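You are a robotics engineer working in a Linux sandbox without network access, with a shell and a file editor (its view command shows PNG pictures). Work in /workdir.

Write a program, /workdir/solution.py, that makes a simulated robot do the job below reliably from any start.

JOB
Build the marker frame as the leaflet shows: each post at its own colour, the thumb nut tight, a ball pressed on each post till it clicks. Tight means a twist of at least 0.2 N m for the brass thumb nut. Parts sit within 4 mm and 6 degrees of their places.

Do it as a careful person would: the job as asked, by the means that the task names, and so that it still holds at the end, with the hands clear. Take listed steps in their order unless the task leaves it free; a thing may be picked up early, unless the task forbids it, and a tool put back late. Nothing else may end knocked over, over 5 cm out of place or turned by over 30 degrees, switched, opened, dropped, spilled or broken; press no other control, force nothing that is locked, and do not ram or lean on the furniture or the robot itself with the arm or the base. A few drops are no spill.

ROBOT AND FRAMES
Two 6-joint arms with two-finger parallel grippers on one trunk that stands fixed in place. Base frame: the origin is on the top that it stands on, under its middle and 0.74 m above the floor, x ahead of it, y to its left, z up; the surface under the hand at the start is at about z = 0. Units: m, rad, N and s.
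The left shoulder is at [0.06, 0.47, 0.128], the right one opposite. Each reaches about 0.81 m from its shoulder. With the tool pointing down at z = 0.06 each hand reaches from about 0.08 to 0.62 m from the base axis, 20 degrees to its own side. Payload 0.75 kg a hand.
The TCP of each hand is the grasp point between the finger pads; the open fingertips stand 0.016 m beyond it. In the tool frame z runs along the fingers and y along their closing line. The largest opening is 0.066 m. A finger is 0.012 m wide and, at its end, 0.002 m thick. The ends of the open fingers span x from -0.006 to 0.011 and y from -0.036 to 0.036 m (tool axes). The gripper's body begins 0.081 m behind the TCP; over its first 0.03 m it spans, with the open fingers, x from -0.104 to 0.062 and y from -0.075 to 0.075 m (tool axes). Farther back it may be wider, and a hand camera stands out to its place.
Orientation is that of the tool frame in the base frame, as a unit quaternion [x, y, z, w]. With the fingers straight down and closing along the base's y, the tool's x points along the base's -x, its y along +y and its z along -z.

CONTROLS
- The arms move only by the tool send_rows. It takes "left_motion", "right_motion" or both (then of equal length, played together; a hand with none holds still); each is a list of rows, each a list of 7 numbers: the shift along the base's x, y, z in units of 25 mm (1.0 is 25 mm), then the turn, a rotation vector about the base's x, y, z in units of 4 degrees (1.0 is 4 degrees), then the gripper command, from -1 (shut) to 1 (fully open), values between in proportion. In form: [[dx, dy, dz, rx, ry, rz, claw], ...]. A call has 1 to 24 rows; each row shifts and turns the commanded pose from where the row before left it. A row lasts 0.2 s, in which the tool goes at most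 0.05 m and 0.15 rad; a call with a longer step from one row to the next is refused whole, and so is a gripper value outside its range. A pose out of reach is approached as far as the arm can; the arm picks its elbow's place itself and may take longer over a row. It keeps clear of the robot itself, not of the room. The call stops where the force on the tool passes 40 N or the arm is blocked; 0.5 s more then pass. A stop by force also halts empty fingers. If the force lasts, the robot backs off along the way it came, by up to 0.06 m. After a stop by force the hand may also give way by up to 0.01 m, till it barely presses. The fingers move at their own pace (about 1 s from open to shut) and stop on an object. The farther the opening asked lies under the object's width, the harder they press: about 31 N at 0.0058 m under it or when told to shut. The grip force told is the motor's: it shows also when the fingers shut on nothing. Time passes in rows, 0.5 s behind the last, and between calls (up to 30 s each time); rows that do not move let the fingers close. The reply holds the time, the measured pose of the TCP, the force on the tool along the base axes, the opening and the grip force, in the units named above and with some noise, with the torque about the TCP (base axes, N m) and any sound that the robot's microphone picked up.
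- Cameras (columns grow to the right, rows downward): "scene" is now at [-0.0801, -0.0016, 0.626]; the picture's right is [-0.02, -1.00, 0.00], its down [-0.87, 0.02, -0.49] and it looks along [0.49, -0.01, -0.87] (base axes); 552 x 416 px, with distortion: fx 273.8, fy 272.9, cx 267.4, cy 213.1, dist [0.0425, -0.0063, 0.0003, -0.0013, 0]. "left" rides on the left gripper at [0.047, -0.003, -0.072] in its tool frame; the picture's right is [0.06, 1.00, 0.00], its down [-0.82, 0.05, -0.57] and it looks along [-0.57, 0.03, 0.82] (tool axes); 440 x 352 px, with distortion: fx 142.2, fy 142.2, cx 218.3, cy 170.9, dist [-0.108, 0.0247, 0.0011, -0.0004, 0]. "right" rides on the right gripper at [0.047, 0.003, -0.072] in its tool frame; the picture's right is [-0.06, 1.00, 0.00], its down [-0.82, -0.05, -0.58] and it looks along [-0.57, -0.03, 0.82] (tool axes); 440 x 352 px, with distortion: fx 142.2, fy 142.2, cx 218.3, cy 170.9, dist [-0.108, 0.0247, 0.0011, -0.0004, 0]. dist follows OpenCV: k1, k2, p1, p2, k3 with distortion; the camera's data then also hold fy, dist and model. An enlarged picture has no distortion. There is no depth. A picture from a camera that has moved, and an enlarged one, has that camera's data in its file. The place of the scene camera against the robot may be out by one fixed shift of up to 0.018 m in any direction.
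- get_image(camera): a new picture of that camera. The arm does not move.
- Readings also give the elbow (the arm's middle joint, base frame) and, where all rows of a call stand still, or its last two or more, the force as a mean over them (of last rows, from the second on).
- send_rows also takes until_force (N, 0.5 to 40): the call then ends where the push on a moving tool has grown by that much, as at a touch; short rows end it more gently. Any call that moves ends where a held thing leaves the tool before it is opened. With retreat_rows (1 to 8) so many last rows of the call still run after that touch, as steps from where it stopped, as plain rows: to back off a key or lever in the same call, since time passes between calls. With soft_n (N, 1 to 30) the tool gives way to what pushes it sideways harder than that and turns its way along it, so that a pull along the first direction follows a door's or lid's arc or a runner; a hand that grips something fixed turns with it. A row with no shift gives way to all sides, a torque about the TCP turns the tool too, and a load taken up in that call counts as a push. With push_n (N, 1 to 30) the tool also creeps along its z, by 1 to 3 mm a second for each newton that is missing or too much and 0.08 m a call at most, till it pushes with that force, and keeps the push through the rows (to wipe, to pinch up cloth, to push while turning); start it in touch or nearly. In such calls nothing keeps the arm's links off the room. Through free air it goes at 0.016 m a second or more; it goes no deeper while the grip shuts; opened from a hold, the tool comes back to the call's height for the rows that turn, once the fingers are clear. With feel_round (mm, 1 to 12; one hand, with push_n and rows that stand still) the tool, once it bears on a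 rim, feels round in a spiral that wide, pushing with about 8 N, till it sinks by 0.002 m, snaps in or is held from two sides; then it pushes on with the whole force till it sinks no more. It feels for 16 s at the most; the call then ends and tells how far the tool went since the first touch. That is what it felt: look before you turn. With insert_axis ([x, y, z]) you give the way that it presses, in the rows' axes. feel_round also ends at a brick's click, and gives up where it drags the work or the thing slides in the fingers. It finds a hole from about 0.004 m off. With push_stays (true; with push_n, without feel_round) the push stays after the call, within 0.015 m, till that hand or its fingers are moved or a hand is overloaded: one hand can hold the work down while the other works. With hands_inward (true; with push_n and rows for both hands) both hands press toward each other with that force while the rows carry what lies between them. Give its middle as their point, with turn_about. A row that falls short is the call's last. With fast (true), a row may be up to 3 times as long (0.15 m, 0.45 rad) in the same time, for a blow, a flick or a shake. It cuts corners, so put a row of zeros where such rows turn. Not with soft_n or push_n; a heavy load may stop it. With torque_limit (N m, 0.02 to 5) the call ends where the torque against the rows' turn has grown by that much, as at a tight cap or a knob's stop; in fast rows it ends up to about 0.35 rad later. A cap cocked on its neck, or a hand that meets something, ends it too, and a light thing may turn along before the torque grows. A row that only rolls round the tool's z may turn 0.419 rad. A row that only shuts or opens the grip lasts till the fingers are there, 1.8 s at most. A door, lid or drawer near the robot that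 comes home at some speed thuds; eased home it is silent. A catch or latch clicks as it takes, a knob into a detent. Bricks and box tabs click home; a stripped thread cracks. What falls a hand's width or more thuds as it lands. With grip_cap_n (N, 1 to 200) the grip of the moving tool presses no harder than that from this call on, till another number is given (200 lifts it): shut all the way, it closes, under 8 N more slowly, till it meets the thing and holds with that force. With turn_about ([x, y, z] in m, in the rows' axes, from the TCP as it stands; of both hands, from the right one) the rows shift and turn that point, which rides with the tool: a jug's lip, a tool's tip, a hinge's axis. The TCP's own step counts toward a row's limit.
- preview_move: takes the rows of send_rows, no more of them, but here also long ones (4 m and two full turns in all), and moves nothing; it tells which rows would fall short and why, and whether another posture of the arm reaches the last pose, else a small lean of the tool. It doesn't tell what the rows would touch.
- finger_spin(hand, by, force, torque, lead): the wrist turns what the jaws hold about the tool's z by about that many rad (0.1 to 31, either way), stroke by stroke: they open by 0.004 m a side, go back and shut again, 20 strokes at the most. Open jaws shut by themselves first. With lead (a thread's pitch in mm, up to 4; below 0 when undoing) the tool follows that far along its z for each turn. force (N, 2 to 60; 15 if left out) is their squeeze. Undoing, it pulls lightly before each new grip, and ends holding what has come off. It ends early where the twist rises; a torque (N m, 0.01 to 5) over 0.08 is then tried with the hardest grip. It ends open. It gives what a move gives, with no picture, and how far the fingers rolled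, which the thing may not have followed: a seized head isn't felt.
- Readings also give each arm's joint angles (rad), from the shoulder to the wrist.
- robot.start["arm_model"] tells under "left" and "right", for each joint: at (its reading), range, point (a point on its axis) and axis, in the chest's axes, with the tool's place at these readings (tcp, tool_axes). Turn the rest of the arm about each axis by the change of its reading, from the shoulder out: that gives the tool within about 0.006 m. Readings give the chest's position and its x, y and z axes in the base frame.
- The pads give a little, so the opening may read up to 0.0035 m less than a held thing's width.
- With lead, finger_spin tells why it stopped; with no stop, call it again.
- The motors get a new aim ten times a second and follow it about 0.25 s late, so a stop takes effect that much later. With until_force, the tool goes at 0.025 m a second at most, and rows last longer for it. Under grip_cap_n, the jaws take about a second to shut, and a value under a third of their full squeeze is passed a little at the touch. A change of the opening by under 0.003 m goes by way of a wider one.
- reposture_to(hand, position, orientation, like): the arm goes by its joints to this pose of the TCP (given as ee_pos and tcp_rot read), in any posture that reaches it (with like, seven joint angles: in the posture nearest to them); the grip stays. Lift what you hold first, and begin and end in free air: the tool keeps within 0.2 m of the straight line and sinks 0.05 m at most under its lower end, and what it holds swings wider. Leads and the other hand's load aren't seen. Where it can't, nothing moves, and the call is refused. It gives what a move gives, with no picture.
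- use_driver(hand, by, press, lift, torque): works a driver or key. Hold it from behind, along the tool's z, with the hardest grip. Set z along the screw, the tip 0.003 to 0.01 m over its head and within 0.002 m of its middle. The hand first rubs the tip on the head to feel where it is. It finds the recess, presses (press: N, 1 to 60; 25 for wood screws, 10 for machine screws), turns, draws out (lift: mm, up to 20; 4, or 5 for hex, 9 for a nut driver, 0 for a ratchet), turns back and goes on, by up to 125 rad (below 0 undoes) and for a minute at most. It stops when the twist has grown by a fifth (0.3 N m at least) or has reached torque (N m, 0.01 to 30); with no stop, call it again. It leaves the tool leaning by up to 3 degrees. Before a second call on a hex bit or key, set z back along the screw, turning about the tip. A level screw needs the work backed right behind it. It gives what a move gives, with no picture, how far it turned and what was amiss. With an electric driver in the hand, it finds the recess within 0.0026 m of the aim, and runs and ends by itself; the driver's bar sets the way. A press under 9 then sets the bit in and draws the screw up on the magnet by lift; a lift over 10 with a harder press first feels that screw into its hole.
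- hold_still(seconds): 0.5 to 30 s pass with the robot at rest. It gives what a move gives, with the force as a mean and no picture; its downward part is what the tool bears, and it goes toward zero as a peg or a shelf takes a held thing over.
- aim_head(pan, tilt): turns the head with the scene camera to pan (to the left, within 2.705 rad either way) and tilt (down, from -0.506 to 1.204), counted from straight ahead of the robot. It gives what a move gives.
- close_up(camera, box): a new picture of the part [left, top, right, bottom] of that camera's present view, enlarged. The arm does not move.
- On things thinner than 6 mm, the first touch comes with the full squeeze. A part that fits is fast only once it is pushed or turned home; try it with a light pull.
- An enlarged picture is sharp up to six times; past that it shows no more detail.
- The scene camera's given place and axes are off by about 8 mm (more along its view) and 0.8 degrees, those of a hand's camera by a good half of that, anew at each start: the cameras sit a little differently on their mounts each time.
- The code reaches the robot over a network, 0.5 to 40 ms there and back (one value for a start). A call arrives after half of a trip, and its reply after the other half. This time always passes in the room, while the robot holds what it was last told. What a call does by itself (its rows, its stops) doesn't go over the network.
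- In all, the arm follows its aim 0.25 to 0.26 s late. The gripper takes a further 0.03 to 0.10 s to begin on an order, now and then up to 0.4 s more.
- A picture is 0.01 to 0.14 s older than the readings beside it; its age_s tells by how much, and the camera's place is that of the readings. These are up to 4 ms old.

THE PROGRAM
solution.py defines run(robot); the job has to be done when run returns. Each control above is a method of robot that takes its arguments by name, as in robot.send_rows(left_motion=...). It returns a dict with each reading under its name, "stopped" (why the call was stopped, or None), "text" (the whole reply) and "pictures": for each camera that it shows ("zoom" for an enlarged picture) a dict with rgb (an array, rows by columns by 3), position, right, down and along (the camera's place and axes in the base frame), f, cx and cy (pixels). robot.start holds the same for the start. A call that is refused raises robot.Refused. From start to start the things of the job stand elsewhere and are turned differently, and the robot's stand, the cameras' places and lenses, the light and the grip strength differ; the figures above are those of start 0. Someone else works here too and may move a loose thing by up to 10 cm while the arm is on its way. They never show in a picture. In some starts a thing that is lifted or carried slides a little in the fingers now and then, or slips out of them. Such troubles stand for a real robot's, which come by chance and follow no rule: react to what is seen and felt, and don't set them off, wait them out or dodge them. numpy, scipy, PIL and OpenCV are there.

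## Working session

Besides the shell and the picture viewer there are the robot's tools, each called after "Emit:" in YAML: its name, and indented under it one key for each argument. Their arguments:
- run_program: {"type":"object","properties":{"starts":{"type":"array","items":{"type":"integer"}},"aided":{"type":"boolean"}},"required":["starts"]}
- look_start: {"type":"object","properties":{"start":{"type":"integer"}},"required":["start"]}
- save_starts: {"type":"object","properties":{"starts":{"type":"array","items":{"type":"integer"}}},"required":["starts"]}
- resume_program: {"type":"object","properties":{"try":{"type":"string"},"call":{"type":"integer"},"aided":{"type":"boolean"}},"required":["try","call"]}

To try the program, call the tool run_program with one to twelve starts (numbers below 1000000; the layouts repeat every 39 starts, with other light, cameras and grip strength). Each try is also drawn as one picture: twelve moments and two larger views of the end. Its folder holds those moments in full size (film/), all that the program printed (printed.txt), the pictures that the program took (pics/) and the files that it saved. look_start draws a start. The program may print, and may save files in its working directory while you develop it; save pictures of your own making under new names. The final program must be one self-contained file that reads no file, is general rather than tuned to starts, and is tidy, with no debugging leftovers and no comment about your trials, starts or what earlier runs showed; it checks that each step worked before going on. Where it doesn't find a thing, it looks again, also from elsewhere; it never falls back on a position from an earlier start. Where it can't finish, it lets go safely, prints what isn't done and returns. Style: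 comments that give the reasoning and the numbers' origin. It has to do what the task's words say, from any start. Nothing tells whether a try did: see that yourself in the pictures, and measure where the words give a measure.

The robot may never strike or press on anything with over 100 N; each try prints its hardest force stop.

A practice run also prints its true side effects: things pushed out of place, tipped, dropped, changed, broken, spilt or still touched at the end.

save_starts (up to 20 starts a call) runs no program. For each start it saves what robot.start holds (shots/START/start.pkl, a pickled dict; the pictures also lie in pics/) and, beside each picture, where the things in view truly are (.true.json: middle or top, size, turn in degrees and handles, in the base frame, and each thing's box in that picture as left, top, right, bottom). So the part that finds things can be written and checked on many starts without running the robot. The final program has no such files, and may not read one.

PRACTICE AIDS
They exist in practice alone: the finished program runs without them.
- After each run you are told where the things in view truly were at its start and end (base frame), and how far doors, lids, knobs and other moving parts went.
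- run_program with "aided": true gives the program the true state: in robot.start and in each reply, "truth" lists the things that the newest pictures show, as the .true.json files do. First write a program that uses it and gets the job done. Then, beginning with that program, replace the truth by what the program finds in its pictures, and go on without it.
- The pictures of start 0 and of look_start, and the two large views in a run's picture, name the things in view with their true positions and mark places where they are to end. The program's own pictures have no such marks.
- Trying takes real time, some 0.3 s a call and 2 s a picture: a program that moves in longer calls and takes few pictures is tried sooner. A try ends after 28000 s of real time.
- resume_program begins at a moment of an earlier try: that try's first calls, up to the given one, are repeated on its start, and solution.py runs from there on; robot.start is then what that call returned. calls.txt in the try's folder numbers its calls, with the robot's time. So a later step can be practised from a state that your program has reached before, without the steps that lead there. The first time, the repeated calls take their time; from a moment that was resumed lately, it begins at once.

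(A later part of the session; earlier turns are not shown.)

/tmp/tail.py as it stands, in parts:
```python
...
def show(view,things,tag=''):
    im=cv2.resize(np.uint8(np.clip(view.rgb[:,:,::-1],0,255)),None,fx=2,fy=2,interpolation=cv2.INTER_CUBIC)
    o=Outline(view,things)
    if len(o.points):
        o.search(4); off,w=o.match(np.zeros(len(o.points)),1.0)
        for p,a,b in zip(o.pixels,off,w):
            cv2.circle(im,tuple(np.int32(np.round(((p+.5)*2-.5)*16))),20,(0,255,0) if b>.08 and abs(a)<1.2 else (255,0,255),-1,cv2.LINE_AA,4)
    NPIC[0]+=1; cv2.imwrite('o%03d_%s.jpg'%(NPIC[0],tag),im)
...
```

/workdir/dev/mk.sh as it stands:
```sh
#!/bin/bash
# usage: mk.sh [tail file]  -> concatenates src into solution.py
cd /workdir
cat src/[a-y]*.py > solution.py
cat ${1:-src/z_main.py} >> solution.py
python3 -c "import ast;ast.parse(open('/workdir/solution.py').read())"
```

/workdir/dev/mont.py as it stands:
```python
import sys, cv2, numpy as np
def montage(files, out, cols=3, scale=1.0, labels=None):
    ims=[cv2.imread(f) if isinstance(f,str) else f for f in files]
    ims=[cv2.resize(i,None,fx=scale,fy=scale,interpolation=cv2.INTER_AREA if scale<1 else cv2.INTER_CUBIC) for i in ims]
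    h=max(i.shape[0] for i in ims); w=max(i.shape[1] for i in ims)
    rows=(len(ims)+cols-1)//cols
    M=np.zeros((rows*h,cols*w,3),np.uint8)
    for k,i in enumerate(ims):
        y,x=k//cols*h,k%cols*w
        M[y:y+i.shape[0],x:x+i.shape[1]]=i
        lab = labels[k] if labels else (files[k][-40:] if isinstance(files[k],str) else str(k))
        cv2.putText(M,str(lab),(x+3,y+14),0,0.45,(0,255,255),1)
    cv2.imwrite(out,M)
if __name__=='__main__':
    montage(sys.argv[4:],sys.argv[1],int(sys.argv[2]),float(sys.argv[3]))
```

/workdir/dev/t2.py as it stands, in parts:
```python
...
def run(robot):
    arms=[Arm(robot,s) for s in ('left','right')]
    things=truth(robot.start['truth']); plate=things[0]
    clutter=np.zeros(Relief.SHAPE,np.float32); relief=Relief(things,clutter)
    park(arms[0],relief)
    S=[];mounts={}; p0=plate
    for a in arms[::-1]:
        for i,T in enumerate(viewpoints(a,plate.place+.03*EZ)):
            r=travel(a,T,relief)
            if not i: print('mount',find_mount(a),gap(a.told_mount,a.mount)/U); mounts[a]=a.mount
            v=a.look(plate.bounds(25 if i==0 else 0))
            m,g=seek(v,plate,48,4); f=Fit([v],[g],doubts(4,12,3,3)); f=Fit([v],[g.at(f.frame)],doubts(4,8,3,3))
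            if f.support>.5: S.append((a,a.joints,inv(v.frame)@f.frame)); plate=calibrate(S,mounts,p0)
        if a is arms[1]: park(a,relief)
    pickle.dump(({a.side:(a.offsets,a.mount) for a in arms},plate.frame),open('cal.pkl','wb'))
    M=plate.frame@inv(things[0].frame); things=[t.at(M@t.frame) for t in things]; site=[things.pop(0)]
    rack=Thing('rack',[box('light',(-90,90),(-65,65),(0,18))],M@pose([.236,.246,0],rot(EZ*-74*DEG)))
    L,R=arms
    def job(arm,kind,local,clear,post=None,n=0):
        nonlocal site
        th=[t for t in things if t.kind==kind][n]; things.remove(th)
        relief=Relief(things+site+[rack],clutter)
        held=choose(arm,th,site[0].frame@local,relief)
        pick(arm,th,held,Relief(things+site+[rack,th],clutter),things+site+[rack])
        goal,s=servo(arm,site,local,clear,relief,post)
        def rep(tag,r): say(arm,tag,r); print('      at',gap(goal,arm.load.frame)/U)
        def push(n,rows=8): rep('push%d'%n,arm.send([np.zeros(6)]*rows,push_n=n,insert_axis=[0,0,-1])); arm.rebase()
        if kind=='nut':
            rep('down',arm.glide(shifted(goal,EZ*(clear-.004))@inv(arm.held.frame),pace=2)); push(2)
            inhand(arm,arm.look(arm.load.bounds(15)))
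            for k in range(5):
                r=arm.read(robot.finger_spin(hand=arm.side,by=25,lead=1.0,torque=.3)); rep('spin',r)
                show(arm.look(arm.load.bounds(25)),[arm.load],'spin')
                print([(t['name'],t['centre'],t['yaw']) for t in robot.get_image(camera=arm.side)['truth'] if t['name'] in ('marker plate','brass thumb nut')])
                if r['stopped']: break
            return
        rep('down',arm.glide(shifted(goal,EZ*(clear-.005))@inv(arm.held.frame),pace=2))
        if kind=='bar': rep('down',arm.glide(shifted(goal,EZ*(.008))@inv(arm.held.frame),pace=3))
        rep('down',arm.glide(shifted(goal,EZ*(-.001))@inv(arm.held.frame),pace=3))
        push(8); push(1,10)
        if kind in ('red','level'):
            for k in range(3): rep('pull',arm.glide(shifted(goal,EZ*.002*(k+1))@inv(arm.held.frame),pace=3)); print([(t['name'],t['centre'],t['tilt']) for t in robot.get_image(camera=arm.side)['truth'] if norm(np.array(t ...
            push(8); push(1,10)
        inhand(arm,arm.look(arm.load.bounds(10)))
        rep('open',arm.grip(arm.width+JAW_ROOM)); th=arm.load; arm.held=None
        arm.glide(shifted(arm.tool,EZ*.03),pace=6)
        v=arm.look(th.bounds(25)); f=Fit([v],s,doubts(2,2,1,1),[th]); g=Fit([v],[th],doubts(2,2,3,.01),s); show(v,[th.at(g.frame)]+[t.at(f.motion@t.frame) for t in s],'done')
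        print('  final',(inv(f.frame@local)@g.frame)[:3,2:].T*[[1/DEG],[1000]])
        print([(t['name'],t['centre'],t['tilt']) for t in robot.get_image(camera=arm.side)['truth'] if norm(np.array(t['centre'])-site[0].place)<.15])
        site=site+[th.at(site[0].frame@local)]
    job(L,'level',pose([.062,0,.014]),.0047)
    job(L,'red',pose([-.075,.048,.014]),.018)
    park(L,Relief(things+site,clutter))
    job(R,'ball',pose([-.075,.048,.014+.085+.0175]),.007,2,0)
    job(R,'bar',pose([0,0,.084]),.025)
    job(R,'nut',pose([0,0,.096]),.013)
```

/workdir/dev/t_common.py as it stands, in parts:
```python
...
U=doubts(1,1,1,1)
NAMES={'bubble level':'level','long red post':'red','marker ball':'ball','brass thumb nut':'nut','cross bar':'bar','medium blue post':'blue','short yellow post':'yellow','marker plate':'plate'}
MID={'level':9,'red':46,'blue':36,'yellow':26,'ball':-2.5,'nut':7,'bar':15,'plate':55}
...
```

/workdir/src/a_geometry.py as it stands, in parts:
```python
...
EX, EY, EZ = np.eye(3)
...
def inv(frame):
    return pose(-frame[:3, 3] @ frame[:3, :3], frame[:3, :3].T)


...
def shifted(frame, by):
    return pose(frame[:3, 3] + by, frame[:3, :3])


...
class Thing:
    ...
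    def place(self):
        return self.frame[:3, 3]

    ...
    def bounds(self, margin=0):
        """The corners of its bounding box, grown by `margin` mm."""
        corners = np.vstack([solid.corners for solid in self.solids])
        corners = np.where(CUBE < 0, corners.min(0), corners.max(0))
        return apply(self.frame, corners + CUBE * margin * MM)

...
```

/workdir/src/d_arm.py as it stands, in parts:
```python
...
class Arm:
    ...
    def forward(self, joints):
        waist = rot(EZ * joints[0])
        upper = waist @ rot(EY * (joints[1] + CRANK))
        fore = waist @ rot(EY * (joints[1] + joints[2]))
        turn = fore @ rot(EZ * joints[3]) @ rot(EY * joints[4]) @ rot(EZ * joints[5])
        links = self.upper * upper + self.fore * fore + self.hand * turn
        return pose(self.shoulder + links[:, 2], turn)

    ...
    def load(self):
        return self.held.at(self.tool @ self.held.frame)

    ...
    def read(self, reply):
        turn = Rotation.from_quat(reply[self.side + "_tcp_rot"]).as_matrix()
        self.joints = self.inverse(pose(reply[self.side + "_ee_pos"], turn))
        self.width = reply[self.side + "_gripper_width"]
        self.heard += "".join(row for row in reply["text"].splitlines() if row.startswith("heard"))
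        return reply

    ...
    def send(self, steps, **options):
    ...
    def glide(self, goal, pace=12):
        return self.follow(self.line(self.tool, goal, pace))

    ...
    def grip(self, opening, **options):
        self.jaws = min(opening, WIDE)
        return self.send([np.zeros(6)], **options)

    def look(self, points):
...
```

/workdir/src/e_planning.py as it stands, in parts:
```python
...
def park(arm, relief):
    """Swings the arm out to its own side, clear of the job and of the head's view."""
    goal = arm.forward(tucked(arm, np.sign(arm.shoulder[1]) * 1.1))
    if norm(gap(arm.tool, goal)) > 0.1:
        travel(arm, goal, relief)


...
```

```bash
cd /workdir
python3 - <<'E'
s=open('dev/t2.py').read()
s=s.replace("for a in arms[::-1]:","for a in arms[1:]:").replace("        if a is arms[1]: park(a,relief)\n","")
a=s.index("            rep('down',arm.glide(shifted(goal,EZ*(clear-.004))"); b=s.index("            return\n")
s=s[:a]+'''            def tr(): print([(t['name'],t['centre'],t['yaw'],t['tilt']) for t in robot.get_image(camera=arm.side)['truth'] if t['name'] in ('marker plate','brass thumb nut')],arm.joints[5])
            rep('down',arm.glide(shifted(goal,EZ*.004)@inv(arm.held.frame),pace=2)); tr()
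            if site[0].place[0]<XS:
                for k in range(14):
                    n=int((2.7-arm.joints[5])/.4)
                    r=arm.send([np.r_[0,0,0,arm.forward(arm.aim)[:3,2]*.4]]*n,torque_limit=.12); rep('roll',r); print(r[arm.side+'_wrist_torque']); tr()
                    stop=r['stopped']
                    arm.grip(.034)
                    n=int((arm.joints[5]+(0 if stop else 2.7))/.4)
                    if n>0: arm.send([np.r_[0,0,0,arm.forward(arm.aim)[:3,2]*-.4]]*n)
                    show(arm.look(arm.load.bounds(25)),[arm.load],'spin')
                    rep('shut',arm.grip(0))
                    if stop: break
            for k in range(4):
                r=arm.read(robot.finger_spin(hand=arm.side,by=25,lead=1.0,torque=.35)); rep('spin',r)
                show(arm.look(arm.load.bounds(25)),[arm.load],'spin'); tr()
                if r['stopped']: break
            print(r['text'])
'''+s[b:]
a=s.index("    job(L,'level'"); b=s.index("    job(R,'bar'")
s=s[:a]+s[b:]
open('dev/t4.py','w').write(s)
import json,glob
for n in (7,18,30,31):
    T=json.load(open(glob.glob(f'shots/{n}/pics/*scene*.true.json')[0]));T=T if isinstance(T,list) else T['things']; print(n,[(t['centre'],t['yaw']) for t in T if t['name'] in('marker plate','cross bar')])
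E
```

```text
7 [([0.229, 0.011, 0.055], 8.0), ([0.418, -0.257, 0.015], -77.0)]
18 [([0.191, 0.014, 0.055], 113.0), ([0.436, -0.099, 0.015], -71.0)]
30 [([0.197, 0.009, 0.055], -27.0), ([0.071, -0.232, 0.015], 103.0)]
31 [([0.178, 0.014, 0.055], -6.0), ([0.408, -0.281, 0.015], -101.0)]
```

```bash
cd /workdir && (echo XS=0.212; cat dev/t_common.py dev/t4.py) > /tmp/tail.py; dev/mk.sh /tmp/tail.py
```

```text
(no output)
```

Emit:
run_program:
  starts: [7,30]
  aided: true

```text
start 7: the program ran to its end; ended at 258 s after 122 calls; force stops 2, the hardest at 47 N; side effects: mf nut is still touched; picture: runs/012_start7/film.png
truly, at the start (base frame, m): marker plate middle [0.229, 0.011, 0.055], turned 8.0 degrees; bubble level middle [0.306, 0.379, 0.009], turned 72.0 degrees; cross bar middle [0.418, -0.257, 0.015], turned -77.0 degrees; medium blue post middle [0.208, 0.255, 0.04], turned -108.0 degrees; short yellow post middle [0.221, 0.298, 0.03], turned -108.0 degrees; long red post middle [0.28, 0.185, 0.05], turned -108.0 degrees; medium blue post middle [0.294, 0.228, 0.04], turned -108.0 degrees; short yellow post middle [0.194, 0.212, 0.03], turned -108.0 degrees; long red post middle [0.307, 0.271, 0.05], turned -108.0 degrees; brass thumb nut middle [0.253, -0.382, 0.007], turned -173.0 degrees; marker ball middle [0.081, -0.14, 0.015], turned -10.0 degrees; marker ball middle [0.088, -0.244, 0.015], turned -134.0 degrees; marker ball middle [0.144, -0.125, 0.015], turned 157.0 degrees; marker ball middle [0.245, -0.141, 0.025], turned 29.0 degrees; marker ball middle [0.27, -0.2, 0.025], turned -90.0 degrees; marker ball middle [0.27, -0.25, 0.025], turned -90.0 degrees
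truly, at the end (base frame, m): marker plate middle [0.229, 0.011, 0.055], turned 8.0 degrees; bubble level middle [0.306, 0.379, 0.009], turned 72.0 degrees; cross bar middle [0.428, -0.253, 0.015], turned -76.0 degrees; medium blue post middle [0.208, 0.255, 0.04], turned -108.0 degrees; short yellow post middle [0.221, 0.298, 0.03], turned -108.0 degrees; long red post middle [0.28, 0.185, 0.05], turned -108.0 degrees; medium blue post middle [0.294, 0.228, 0.04], turned -108.0 degrees; short yellow post middle [0.194, 0.212, 0.03], turned -108.0 degrees; long red post middle [0.307, 0.271, 0.05], turned -108.0 degrees; brass thumb nut middle [0.229, 0.011, 0.107], turned 147.0 degrees; marker ball middle [0.081, -0.14, 0.015], turned -10.0 degrees; marker ball middle [0.088, -0.244, 0.015], turned -134.0 degrees; marker ball middle [0.144, -0.125, 0.015], turned 157.0 degrees; marker ball middle [0.245, -0.141, 0.025], turned 29.0 degrees; marker ball middle [0.27, -0.2, 0.025], turned -90.0 degrees; marker ball middle [0.27, -0.25, 0.025], turned -90.0 degrees
0.7, -5.5] ['stops so far: 2, the hardest at 47 N']
  held 0.72 77 [ 0.28 -2.56 -0.56  0.76  1.   -0.01] [-2.36 -2.9  18.96]
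  held 0.66 73 [ 0.34  0.17 -0.09 -2.82  2.82  0.06] [-2.46 -3.17 18.89]
  site 0.63 277 [-0.12 -3.48 -0.76 -0.06  0.17 -0.06]
  err [ 1.24  3.07 33.37 -2.08  3.28  0.  ]
   t 124.2
  held 0.68 75 [-0.27  0.07  0.14 -0.6  -1.42  0.11] [-2.51 -3.19 19.03]
  site 0.67 250 [ 0.77  1.12  0.49  0.14  0.04 -0.12]
  err [-1.41 -0.71 17.15  1.39  0.32 -0.  ]
   t 129.2
  held 0.72 79 [ 0.15 -0.01 -0.01  0.25  0.95 -0.06] [-2.51 -3.16 19.03]
  site 0.65 249 [-0.13 -0.09  0.03 -0.04  0.15  0.08]
  err [-0.16  0.18 14.99 -0.84 -0.26  0.01]
    down t 133.1 w 0.0246 F [2.1, 8.2, 1.3] ['stops so far: 2, the hardest at 47 N']
      at [ 0.1   0.23  7.76  0.14 -0.23 -0.14]
[('marker plate', [0.229, 0.011, 0.055], 8.0, 0), ('brass thumb nut', [0.229, 0.012, 0.111], -126.0, 5)] -0.044089300971470194
    spin t 196.0 w 0.0394 F [-0.1, -0.5, 0.2] ['stops so far: 2, the hardest at 47 N', 'fingers rolled: 9.268', 'strokes: 8']
      at [  -4.8    -4.23   -9.18    8.89    7.17 -147.08]
[('marker plate', [0.229, 0.011, 0.055], 8.0, 0), ('brass thumb nut', [0.229, 0.011, 0.108], 66.0, 0)] 2.528013098124286
    spin t 256.9 w 0.0359 F [-0.4, 2.8, 0.6] ['stops so far: 2, the hardest at 47 N', 'fingers rolled: 4.904', 'strokes: 5', 'stopped: the grip shut on nothing']
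      at [ -6.14   3.63 -12.61   1.88   0.96  -4.74]
[('marker plate', [0.229, 0.011, 0.055], 8.0, 0), ('brass thumb nut', [0.229, 0.011, 0.107], 147.0, 0)] 0.048926162818552714
time: 256.9
left_ee_pos: [0.1738, 0.6957, 0.2495]
left_tcp_rot: [-0.523, 0.853, 0.0, 0.0]
left_ft_force: [-0.1, -0.8, 0.1]
left_mean force: [0.01, 0.09, -0.03]
left_wrist_torque: [0.01, 0.04, -0.01]
left_gripper_width: 0.0659
left_grasp_force: 0.1
left_joint angles: [-1.105, -0.349, 0.0, 1.857, 0.0, 1.634, -0.005]
left_elbow: [0.0389, 0.428, 0.43]
right_ee_pos: [0.2186, 0.0206, 0.0996]
right_tcp_rot: [-0.579, 0.814, 0.015, 0.044]
right_ft_force: [-0.4, 2.8, 0.6]
right_mean force: [-0.62, 3.74, 0.31]
right_wrist_torque: [0.03, 0.19, 0.02]
right_gripper_width: 0.0359
right_grasp_force: 12.4
right_joint angles: [1.269, 0.534, 0.0, 1.23, -0.03, 1.292, 0.04]
right_elbow: [0.12, -0.275, 0.356]
chest position: [-0.0, -0.0001, 0.128]
chest axes: [[1.0, 0.0, 0.0], [0.0, 1.0, 0.0], [0.0, 0.0, 1.0]]
head pan, tilt: [0.093, 1.201]
stops so far: 2, the hardest at 47 N
fingers rolled: 4.904
strokes: 5
stopped: the grip shut on nothing

start 30: the program ran to its end; ended at 229 s after 183 calls; force stops 0; side effects: mf nut is still touched; picture: runs/012_start30/film.png
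truly, at the start (base frame, m): marker plate middle [0.197, 0.009, 0.055], turned -27.0 degrees; bubble level middle [0.416, 0.181, 0.009], turned 131.0 degrees; cross bar middle [0.071, -0.232, 0.015], turned 103.0 degrees; medium blue post middle [0.206, 0.261, 0.04], turned -83.0 degrees; short yellow post middle [0.2, 0.306, 0.03], turned -83.0 degrees; long red post middle [0.301, 0.227, 0.05], turned -83.0 degrees; medium blue post middle [0.295, 0.272, 0.04], turned -83.0 degrees; short yellow post middle [0.211, 0.216, 0.03], turned -83.0 degrees; long red post middle [0.29, 0.317, 0.05], turned -83.0 degrees; brass thumb nut middle [0.168, -0.254, 0.007], turned -64.0 degrees; marker ball middle [0.169, -0.185, 0.015], turned -53.0 degrees; marker ball middle [0.253, -0.197, 0.025], turned -96.0 degrees; marker ball middle [0.193, -0.239, 0.014], turned -168.0 degrees; marker ball middle [0.308, -0.153, 0.025], turned -96.0 degrees; marker ball middle [0.303, -0.203, 0.025], turned -96.0 degrees; marker ball middle [0.291, -0.302, 0.025], turned -132.0 degrees
truly, at the end (base frame, m): marker plate middle [0.198, 0.008, 0.055], turned -27.0 degrees; bubble level middle [0.416, 0.181, 0.009], turned 131.0 degrees; cross bar middle [0.214, 0.0, 0.099], turned -27.0 degrees; medium blue post middle [0.206, 0.261, 0.04], turned -83.0 degrees; short yellow post middle [0.2, 0.306, 0.03], turned -83.0 degrees; long red post middle [0.301, 0.227, 0.05], turned -83.0 degrees; medium blue post middle [0.295, 0.272, 0.04], turned -83.0 degrees; short yellow post middle [0.211, 0.216, 0.03], turned -83.0 degrees; long red post middle [0.29, 0.317, 0.05], turned -83.0 degrees; brass thumb nut middle [0.198, 0.008, 0.103], turned -4.0 degrees; marker ball middle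 [0.169, -0.185, 0.015], turned -53.0 degrees; marker ball middle [0.253, -0.197, 0.025], turned -96.0 degrees; marker ball middle [0.193, -0.239, 0.014], turned -168.0 degrees; marker ball middle [0.308, -0.153, 0.025], turned -96.0 degrees; marker ball middle [0.303, -0.203, 0.025], turned -96.0 degrees; marker ball middle [0.291, -0.302, 0.025], turned -132.0 degrees
t', [0.197, 0.009, 0.105], -47.0, 0)] 2.3781686783527127
    shut t 181.7 w 0.0246 F [-0.5, 3.3, -0.4] []
      at [ 5.05  1.48 -1.26  3.19  1.66 68.69]
    roll t 185.0 w 0.0248 F [-2.8, -6.3, -3.3] []
      at [  8.59  12.48  -1.17   7.24   2.69 154.22]
[0.33, -0.39, 0.0]
[('marker plate', [0.197, 0.009, 0.055], -27.0, 0), ('brass thumb nut', [0.197, 0.009, 0.104], 43.0, 0)] 2.3765803825674663
    shut t 191.2 w 0.0246 F [0.1, 2.4, -0.3] []
      at [ 4.28  0.96 -3.16  3.15  1.55 68.68]
    roll t 194.5 w 0.0248 F [-1.8, -4.9, -0.4] []
      at [  9.04  10.71  -2.73   7.34   3.48 154.2 ]
[0.23, -0.38, 0.03]
[('marker plate', [0.198, 0.008, 0.055], -27.0, 0), ('brass thumb nut', [0.198, 0.008, 0.103], 133.0, 0)] 2.374523958942924
    shut t 200.7 w 0.0246 F [-2.0, -4.2, -1.5] []
      at [ 5.43  0.77 -2.05  3.05  1.59 68.94]
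    roll t 203.2 w 0.0244 F [-0.6, 2.0, 9.9] ['stopped in row 9 (right hand): the torque grew by the amount asked; the commanded pose is now the measured one']
      at [ -7.11   8.09  -0.17  -4.72  -1.51 -79.05]
[-0.26, 0.11, -0.06]
[('marker plate', [0.198, 0.008, 0.055], -27.0, 0), ('brass thumb nut', [0.198, 0.008, 0.103], 12.0, 0)] 0.19121830127644998
    shut t 206.5 w 0.0244 F [1.6, 4.4, 2.7] []
      at [ -7.12   7.85  -0.07  -4.71  -1.51 -78.73]
    spin t 227.9 w 0.0 F [-0.9, -2.7, -2.0] ['fingers rolled: 1.693', 'strokes: 2', 'stopped: the grip shut on nothing']
      at [ 11.19  24.26   1.51   2.57  -2.11 119.02]
[('marker plate', [0.198, 0.008, 0.055], -27.0, 0), ('brass thumb nut', [0.198, 0.008, 0.103], -4.0, 0)] 3.022622956131171
time: 227.9
left_ee_pos: [0.172, 0.6931, 0.2537]
left_tcp_rot: [-0.523, 0.852, -0.007, 0.005]
left_ft_force: [0.0, 0.1, 0.2]
left_mean force: [0.16, 0.08, -0.06]
left_wrist_torque: [0.02, -0.02, 0.0]
left_gripper_width: 0.066
left_grasp_force: 0.1
left_joint angles: [-1.121, -0.358, 0.0, 1.85, 0.017, 1.649, -0.019]
left_elbow: [0.0381, 0.425, 0.43]
right_ee_pos: [0.2012, 0.0226, 0.1213]
right_tcp_rot: [0.76, 0.65, 0.004, 0.003]
right_ft_force: [-0.9, -2.7, -2.0]
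right_mean force: [-0.58, -1.92, -2.23]
right_wrist_torque: [0.19, -0.11, -0.01]
right_gripper_width: 0.0
right_grasp_force: 18.4
right_joint angles: [1.295, 0.574, 0.0, 1.084, -0.009, 1.478, 3.021]
right_elbow: [0.1179, -0.2651, 0.3469]
chest position: [0.0, 0.0001, 0.1279]
chest axes: [[1.0, 0.0, 0.0], [0.0, 1.0, 0.0], [0.0, 0.0, 1.0]]
head pan, tilt: [-0.075, 0.983]
fingers rolled: 1.693
strokes: 2
stopped: the grip shut on nothing
```

```bash
cd /workdir; for s in 7 30; do sed -n '/^nut/,$p' runs/012_start$s/printed.txt | grep -v -e '^  see' -e '^  site' -e '^  held' -e '^left' -e '^right' -e '^chest'| cut -c1-190 | head -60; done
```

```text
nut cost 3.29 lean -0
  off [ 2.42  0.63 -9.03  0.5   0.35 -0.09]
    close t 106.7 w 0.0246 F [4.7, 2.3, -0.7] ['stops so far: 2, the hardest at 47 N']
    lift t 108.4 w 0.0246 F [0.8, 0.7, -5.5] ['stops so far: 2, the hardest at 47 N']
  err [ 1.24  3.07 33.37 -2.08  3.28  0.  ]
   t 124.2
  err [-1.41 -0.71 17.15  1.39  0.32 -0.  ]
   t 129.2
  err [-0.16  0.18 14.99 -0.84 -0.26  0.01]
    down t 133.1 w 0.0246 F [2.1, 8.2, 1.3] ['stops so far: 2, the hardest at 47 N']
      at [ 0.1   0.23  7.76  0.14 -0.23 -0.14]
[('marker plate', [0.229, 0.011, 0.055], 8.0, 0), ('brass thumb nut', [0.229, 0.012, 0.111], -126.0, 5)] -0.044089300971470194
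    spin t 196.0 w 0.0394 F [-0.1, -0.5, 0.2] ['stops so far: 2, the hardest at 47 N', 'fingers rolled: 9.268', 'strokes: 8']
      at [  -4.8    -4.23   -9.18    8.89    7.17 -147.08]
[('marker plate', [0.229, 0.011, 0.055], 8.0, 0), ('brass thumb nut', [0.229, 0.011, 0.108], 66.0, 0)] 2.528013098124286
    spin t 256.9 w 0.0359 F [-0.4, 2.8, 0.6] ['stops so far: 2, the hardest at 47 N', 'fingers rolled: 4.904', 'strokes: 5', 'stopped: the grip shut on nothing']
      at [ -6.14   3.63 -12.61   1.88   0.96  -4.74]
[('marker plate', [0.229, 0.011, 0.055], 8.0, 0), ('brass thumb nut', [0.229, 0.011, 0.107], 147.0, 0)] 0.048926162818552714
time: 256.9
head pan, tilt: [0.093, 1.201]
stops so far: 2, the hardest at 47 N
fingers rolled: 4.904
strokes: 5
stopped: the grip shut on nothing
nut cost 3.06 lean -0
  off [-0.41  0.7   1.1   0.36  0.8  -0.09]
    close t 99.9 w 0.0246 F [-0.4, 2.1, 0.0] []
    lift t 101.6 w 0.0246 F [-0.3, 0.8, -6.6] []
  err [-2.61  5.27 27.59 -1.94 -0.67  0.  ]
   t 116.2
  err [-0.3  -0.45 17.26 -0.23 -0.03  0.  ]
   t 122.6
  err [-0.19  0.19 16.9   0.35 -0.15 -0.01]
    down t 126.6 w 0.0246 F [1.0, 0.6, 8.0] []
      at [-0.01  1.48 11.36  0.71 -0.15 -0.15]
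[('marker plate', [0.197, 0.009, 0.055], -27.0, 0), ('brass thumb nut', [0.198, 0.01, 0.115], 58.0, 1)] -1.2094714925198913
    roll t 129.0 w 0.0244 F [0.6, 5.8, -2.3] []
      at [  6.79  16.63   5.04   7.37   1.   154.77]
[0.15, -0.24, 0.05]
[('marker plate', [0.197, 0.009, 0.055], -27.0, 0), ('brass thumb nut', [0.198, 0.009, 0.109], -142.0, 0)] 2.3721556897173404
    shut t 135.2 w 0.0244 F [-0.2, 2.8, 0.2] []
      at [ 4.12  1.06 -1.55  3.23  1.78 68.72]
    roll t 138.5 w 0.0244 F [-2.3, -3.6, -2.8] []
      at [  8.09  13.16  -0.75   7.29   2.34 154.23]
[0.27, -0.23, 0.02]
[('marker plate', [0.197, 0.009, 0.055], -27.0, 0), ('brass thumb nut', [0.198, 0.009, 0.108], -46.0, 0)] 2.3773567888831146
    shut t 144.7 w 0.0246 F [-1.3, -0.5, 0.1] []
      at [ 4.63  1.5  -0.86  3.12  1.43 68.83]
    roll t 148.0 w 0.0248 F [-0.7, -1.1, 0.0] []
      at [  8.54  12.63  -0.05   7.14   2.39 154.08]
[0.32, -0.31, 0.02]
[('marker plate', [0.197, 0.009, 0.055], -27.0, 0), ('brass thumb nut', [0.198, 0.009, 0.107], 43.0, 0)] 2.3799952323687212
    shut t 153.8 w 0.0246 F [-0.6, 0.8, 0.5] []
      at [ 4.39  1.49 -1.16  3.16  1.55 68.83]
    roll t 157.1 w 0.0248 F [-0.8, 0.8, -0.4] []
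      at [  8.92  12.32  -0.59   7.14   2.88 154.07]
[0.25, -0.46, 0.02]
[('marker plate', [0.197, 0.009, 0.055], -27.0, 0), ('brass thumb nut', [0.198, 0.009, 0.106], 134.0, 0)] 2.379476287933967
    shut t 162.9 w 0.0246 F [-3.1, -4.0, -0.8] []
      at [ 4.35  1.42 -1.37  3.5   1.81 68.56]
    roll t 166.2 w 0.0248 F [-2.7, -6.6, -3.5] []
      at [  9.12  12.02  -1.08   7.6    2.74 154.3 ]
[0.29, -0.35, 0.04]
[('marker plate', [0.197, 0.009, 0.055], -27.0, 0), ('brass thumb nut', [0.197, 0.009, 0.106], -136.0, 0)] 2.3714518957879123
    shut t 172.4 w 0.0246 F [-1.7, -2.6, 0.5] []
      at [ 4.5   1.35 -2.15  3.04  1.59 68.83]
    roll t 175.8 w 0.0248 F [-0.8, -0.7, -0.6] []
      at [  8.75  12.07  -1.71   7.39   3.13 154.05]
[0.23, -0.33, 0.06]
[('marker plate', [0.197, 0.009, 0.055], -27.0, 0), ('brass thumb nut', [0.197, 0.009, 0.105], -47.0, 0)] 2.3781686783527127
    shut t 181.7 w 0.0246 F [-0.5, 3.3, -0.4] []
      at [ 5.05  1.48 -1.26  3.19  1.66 68.69]
    roll t 185.0 w 0.0248 F [-2.8, -6.3, -3.3] []
      at [  8.59  12.48  -1.17   7.24   2.69 154.22]
[0.33, -0.39, 0.0]
[('marker plate', [0.197, 0.009, 0.055], -27.0, 0), ('brass thumb nut', [0.197, 0.009, 0.104], 43.0, 0)] 2.3765803825674663
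    shut t 191.2 w 0.0246 F [0.1, 2.4, -0.3] []
      at [ 4.28  0.96 -3.16  3.15  1.55 68.68]
    roll t 194.5 w 0.0248 F [-1.8, -4.9, -0.4] []
      at [  9.04  10.71  -2.73   7.34   3.48 154.2 ]
[0.23, -0.38, 0.03]
[('marker plate', [0.198, 0.008, 0.055], -27.0, 0), ('brass thumb nut', [0.198, 0.008, 0.103], 133.0, 0)] 2.374523958942924
    shut t 200.7 w 0.0246 F [-2.0, -4.2, -1.5] []
      at [ 5.43  0.77 -2.05  3.05  1.59 68.94]
```

```bash
cd /workdir && head -32 runs/012_start7/printed.txt | cut -c1-220; sed -n '1,22p;/^nut/,+8p' runs/012_start30/printed.txt | cut -c1-150; rm -f view/*; R=runs/012_start30; python3 dev/mont.py view/a.png 3 0.5 $(ls $R/*site.jpg | tail -1) $(ls $R/*spin.jpg | sed -n '1p;3p;9p') $(ls runs/012_start7/*pick.jpg | sed -n '1p;3p')
```

```text
mount True [ -9.86 -10.57  14.95   0.15  -0.24  -0.65]
bar cost 3.23 lean -0
  see bar 0.90 96 [-0.64 -0.11 -1.59  1.98 -0.9   0.3 ] [ 411.43 -241.31   -1.59]
  see bar 0.85 163 [ 0.4   0.21  0.4   0.48 -0.69  0.07] [ 411.84 -241.11   -1.19]
  see bar 0.87 150 [ 0.1   0.37  0.74  0.31  0.33 -0.02] [ 411.93 -240.73   -0.46]
  off [ 0.22 -0.28 -8.71  0.1   0.39  0.03]
    close t 57.7 w 0.0234 F [-1.3, -0.6, 1.6] ['stops so far: 1, the hardest at 47 N']
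    lift t 59.4 w 0.0234 F [1.5, 0.3, -7.1] ['stops so far: 1, the hardest at 47 N']
  held 0.85 67 [-0.34 -2.81  0.47 -0.79 -0.25 -0.51] [ 1.57 -3.   19.56]
  held 0.19 6 [-0.01 -2.17 -0.13 -2.59  1.18 -1.51] [ 1.4  -5.02 19.81]
  site 0.00 0 [0. 0. 0. 0. 0. 0.]
  err [ 179.7  -230.09   59.49    6.01   -0.13  -74.57]
   t 75.3
  held 0.19 6 [ 1.05  0.07  0.06  0.01 -1.62  0.73] [ 2.68 -5.19 19.34]
  site 0.82 252 [-1.39 -5.63 -0.46  1.31  0.92 -0.28]
  err [-0.74  7.98 29.44 -1.07 -2.43 -0.51]
   t 78.4
  held 0.20 7 [ 0.21  1.48 -0.79  1.93  2.9  -0.55] [ 2.5  -3.27 19.52]
  site 0.85 259 [-0.41 -0.22  0.01  0.09  0.02  0.07]
  err [ 0.53  1.23 26.62 -2.55  2.55  0.16]
    down t 81.8 w 0.0 F [6.2, 15.2, 1.7] ['stops so far: 1, the hardest at 47 N']
      at [-0.2  -0.37 19.53  0.04  0.47  0.23]
    down t 83.2 w 0.0 F [1.7, 3.7, 2.4] ['stops so far: 1, the hardest at 47 N']
      at [-0.33 -0.54  7.85  0.16  0.36  0.21]
    down t 84.3 w 0.0 F [1.2, 5.8, 7.3] ['stops so far: 1, the hardest at 47 N']
      at [-0.56 -0.86  0.03  0.16  0.35  0.2 ]
    push8 t 86.4 w 0.0 F [1.5, 3.0, 14.0] ['stops so far: 1, the hardest at 47 N']
      at [-0.5  -0.86 -0.01  0.16  0.24  0.19]
    push1 t 89.0 w 0.0 F [-0.4, -1.4, 5.2] ['stops so far: 1, the hardest at 47 N']
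      at [-1.17 -1.43  0.06 -0.07  0.35  0.08]
  held 0.19 6 [-1.5   1.34 -0.71  1.46  2.29  0.56] [ 0.73 -1.95 19.6 ]
    open t 90.9 w 0.0137 F [0.7, 0.2, 5.4] ['stops so far: 1, the hardest at 47 N']
mount True [ 6.94  5.71 -3.06  0.12  0.06 -0.16]
bar cost 3.19 lean -0
  see bar 0.86 111 [-0.64 -1.32  3.99 -0.3  -0.75 -0.18] [  65.91 -255.89    3.99]
  see bar 0.87 214 [-0.19 -0.04 -0.17  0.12  0.25  0.05] [  65.72 -255.93    3.82]
  see bar 0.87 202 [-0.43 -0.22 -0.18  0.28 -0.06  0.04] [  65.28 -256.15    3.64]
  off [-1.22 -0.21  0.58  0.05  0.13  0.16]
    close t 47.9 w 0.0237 F [1.8, -0.1, 7.4] []
    lift t 49.6 w 0.0237 F [-0.3, 0.9, -8.3] []
  held 0.81 79 [-0.3   6.87 -0.83  1.59 -0.29 -0.02] [2.18 8.35 8.98]
  held 0.79 93 [-0.02  0.05  0.21 -0.29  0.18  0.08] [2.13 8.32 9.25]
  site 0.81 360 [ 3.03  8.85  1.72 -1.95  0.79  0.41]
  err [-3.98 -9.46 39.58  1.78 -0.86 -0.59]
   t 63.7
  held 0.72 83 [-0.04  0.24 -0.02 -0.77 -0.06 -0.04] [2.11 8.47 9.21]
  site 0.79 337 [ 0.29  0.53 -0.07  0.01 -0.12  0.03]
  err [ 1.07  0.47 30.09  0.43 -0.2  -0.06]
   t 67.3
  held 0.72 83 [ 0.03 -0.01  0.23 -0.09 -0.12  0.02] [2.16 8.44 9.41]
  site 0.79 333 [-0.19  0.34 -0.09  0.03  0.01  0.01]
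  err [ 0.34  0.95 27.57  0.01 -0.13  0.15]
    down t 70.7 w 0.0237 F [2.0, 7.9, 0.7] []
      at [ 0.25  1.26 23.29  0.12 -0.16  0.13]
nut cost 3.06 lean -0
  see nut 0.86 91 [-0.69 -0.84  1.82 -1.81 -0.66  0.  ] [ 158.6  -248.36    1.82]
  see nut 0.67 140 [ 0.07  0.17 -0.27  0.19 -0.85  0.  ] [ 158.67 -248.2     1.55]
  see nut 0.42 92 [-1.    0.02  0.85  0.25  0.87 -0.  ] [ 157.67 -248.18    2.4 ]
  off [-0.41  0.7   1.1   0.36  0.8  -0.09]
    close t 99.9 w 0.0246 F [-0.4, 2.1, 0.0] []
    lift t 101.6 w 0.0246 F [-0.3, 0.8, -6.6] []
  held 0.80 88 [ 0.92  7.14 -0.33  1.97  0.06 -0.02] [0.99 8.35 9.05]
  held 0.87 91 [ 0.11  0.06 -0.07 -0.15  0.59  0.01] [1.01 8.38 8.98]
```

View /workdir/view/a.png

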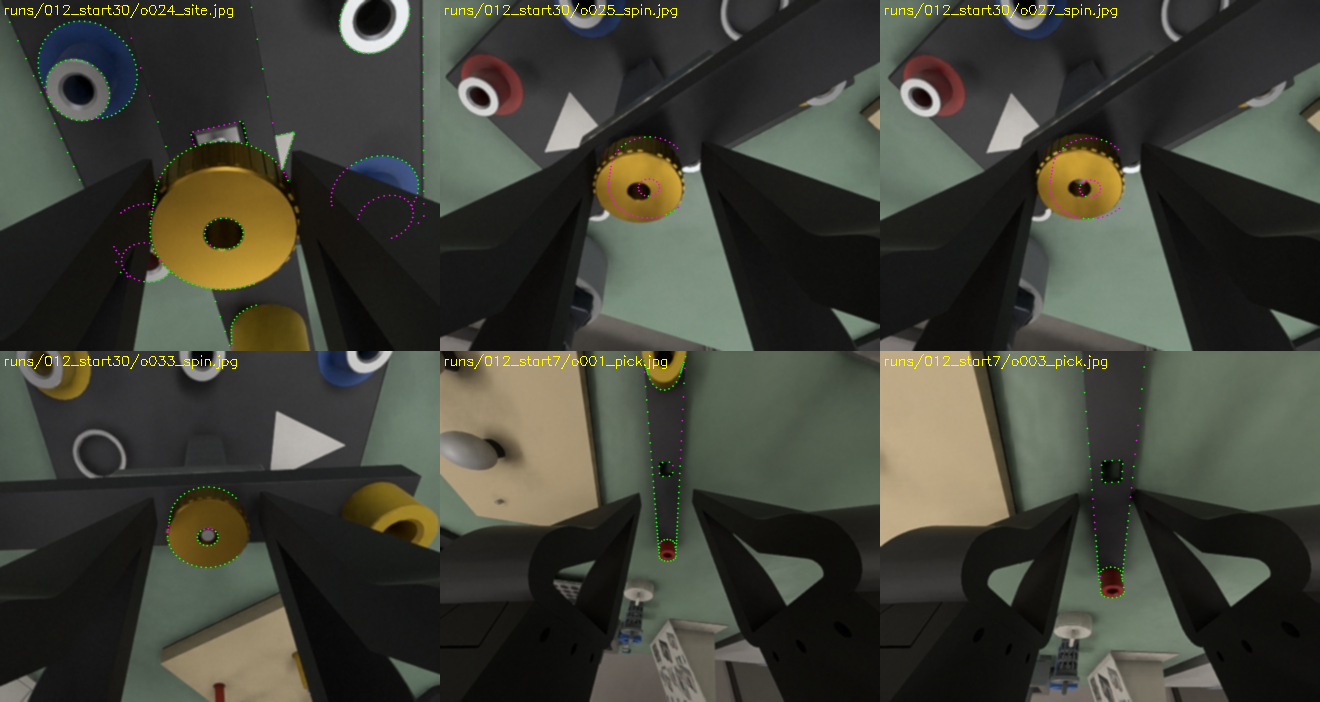

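```bash
cd /workdir && ls runs/012_start7/pics | head -12; cat $(ls runs/012_start7/pics/*zoom*.json | grep -v true | head -1); rm -f view/*; python3 dev/mont.py view/a.png 3 1 $(for r in 012_start7 012_start30 008_start24; do ls runs/$r/pics/*zoom*.png | head -1; done)
```

```text
000_left.json
000_left.png
000_right.json
000_right.png
000_scene.json
000_scene.png
008_zoom.json
008_zoom.png
010_zoom.json
010_zoom.png
017_zoom.json
017_zoom.png
{"position": [0.1118, -0.3119, 0.2847], "right": [-0.9311, 0.3615, 0.0476], "down": [0.1288, 0.2038, 0.9705], "along": [0.3412, 0.9099, -0.2363], "f": 228.1, "cx": 222.1, "cy": 182.6, "age_s": 0.025}
```

View /workdir/view/a.png

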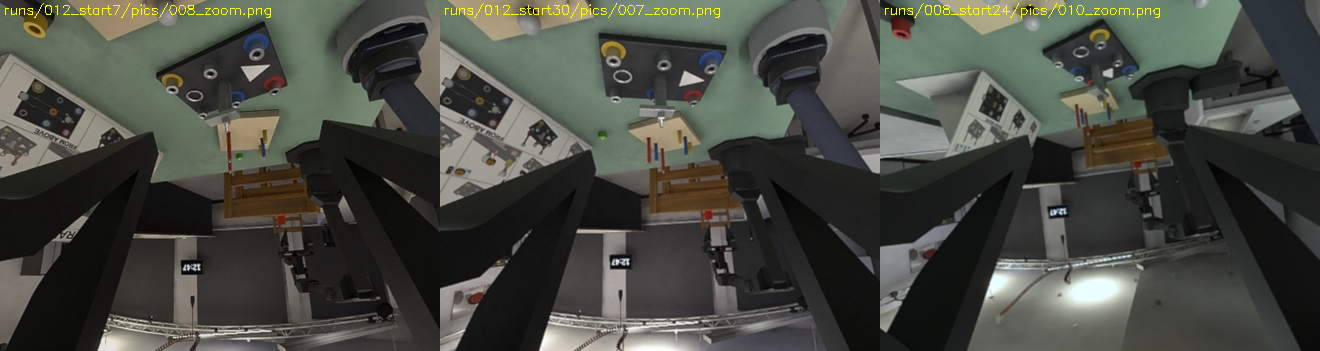

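```bash
cd /workdir
rm -f view/*; R=runs/011_start0; ls $R/*.jpg | sed -n '14,26p' | tr '\n' ' '; python3 dev/mont.py view/a.png 3 0.55 $R/o016_pick.jpg $R/o017_held.jpg $R/o018_held.jpg $R/o022_held.jpg $R/o025_held.jpg $R/o026_done.jpg
```

```text
runs/011_start0/o014_pick.jpg runs/011_start0/o015_pick.jpg runs/011_start0/o016_pick.jpg runs/011_start0/o017_held.jpg runs/011_start0/o018_held.jpg runs/011_start0/o019_site.jpg runs/011_start0/o020_held.jpg runs/011_start0/o021_site.jpg runs/011_start0/o022_held.jpg runs/011_start0/o023_site.jpg runs/011_start0/o024_site.jpg runs/011_start0/o025_held.jpg runs/011_start0/o026_done.jpg 
```

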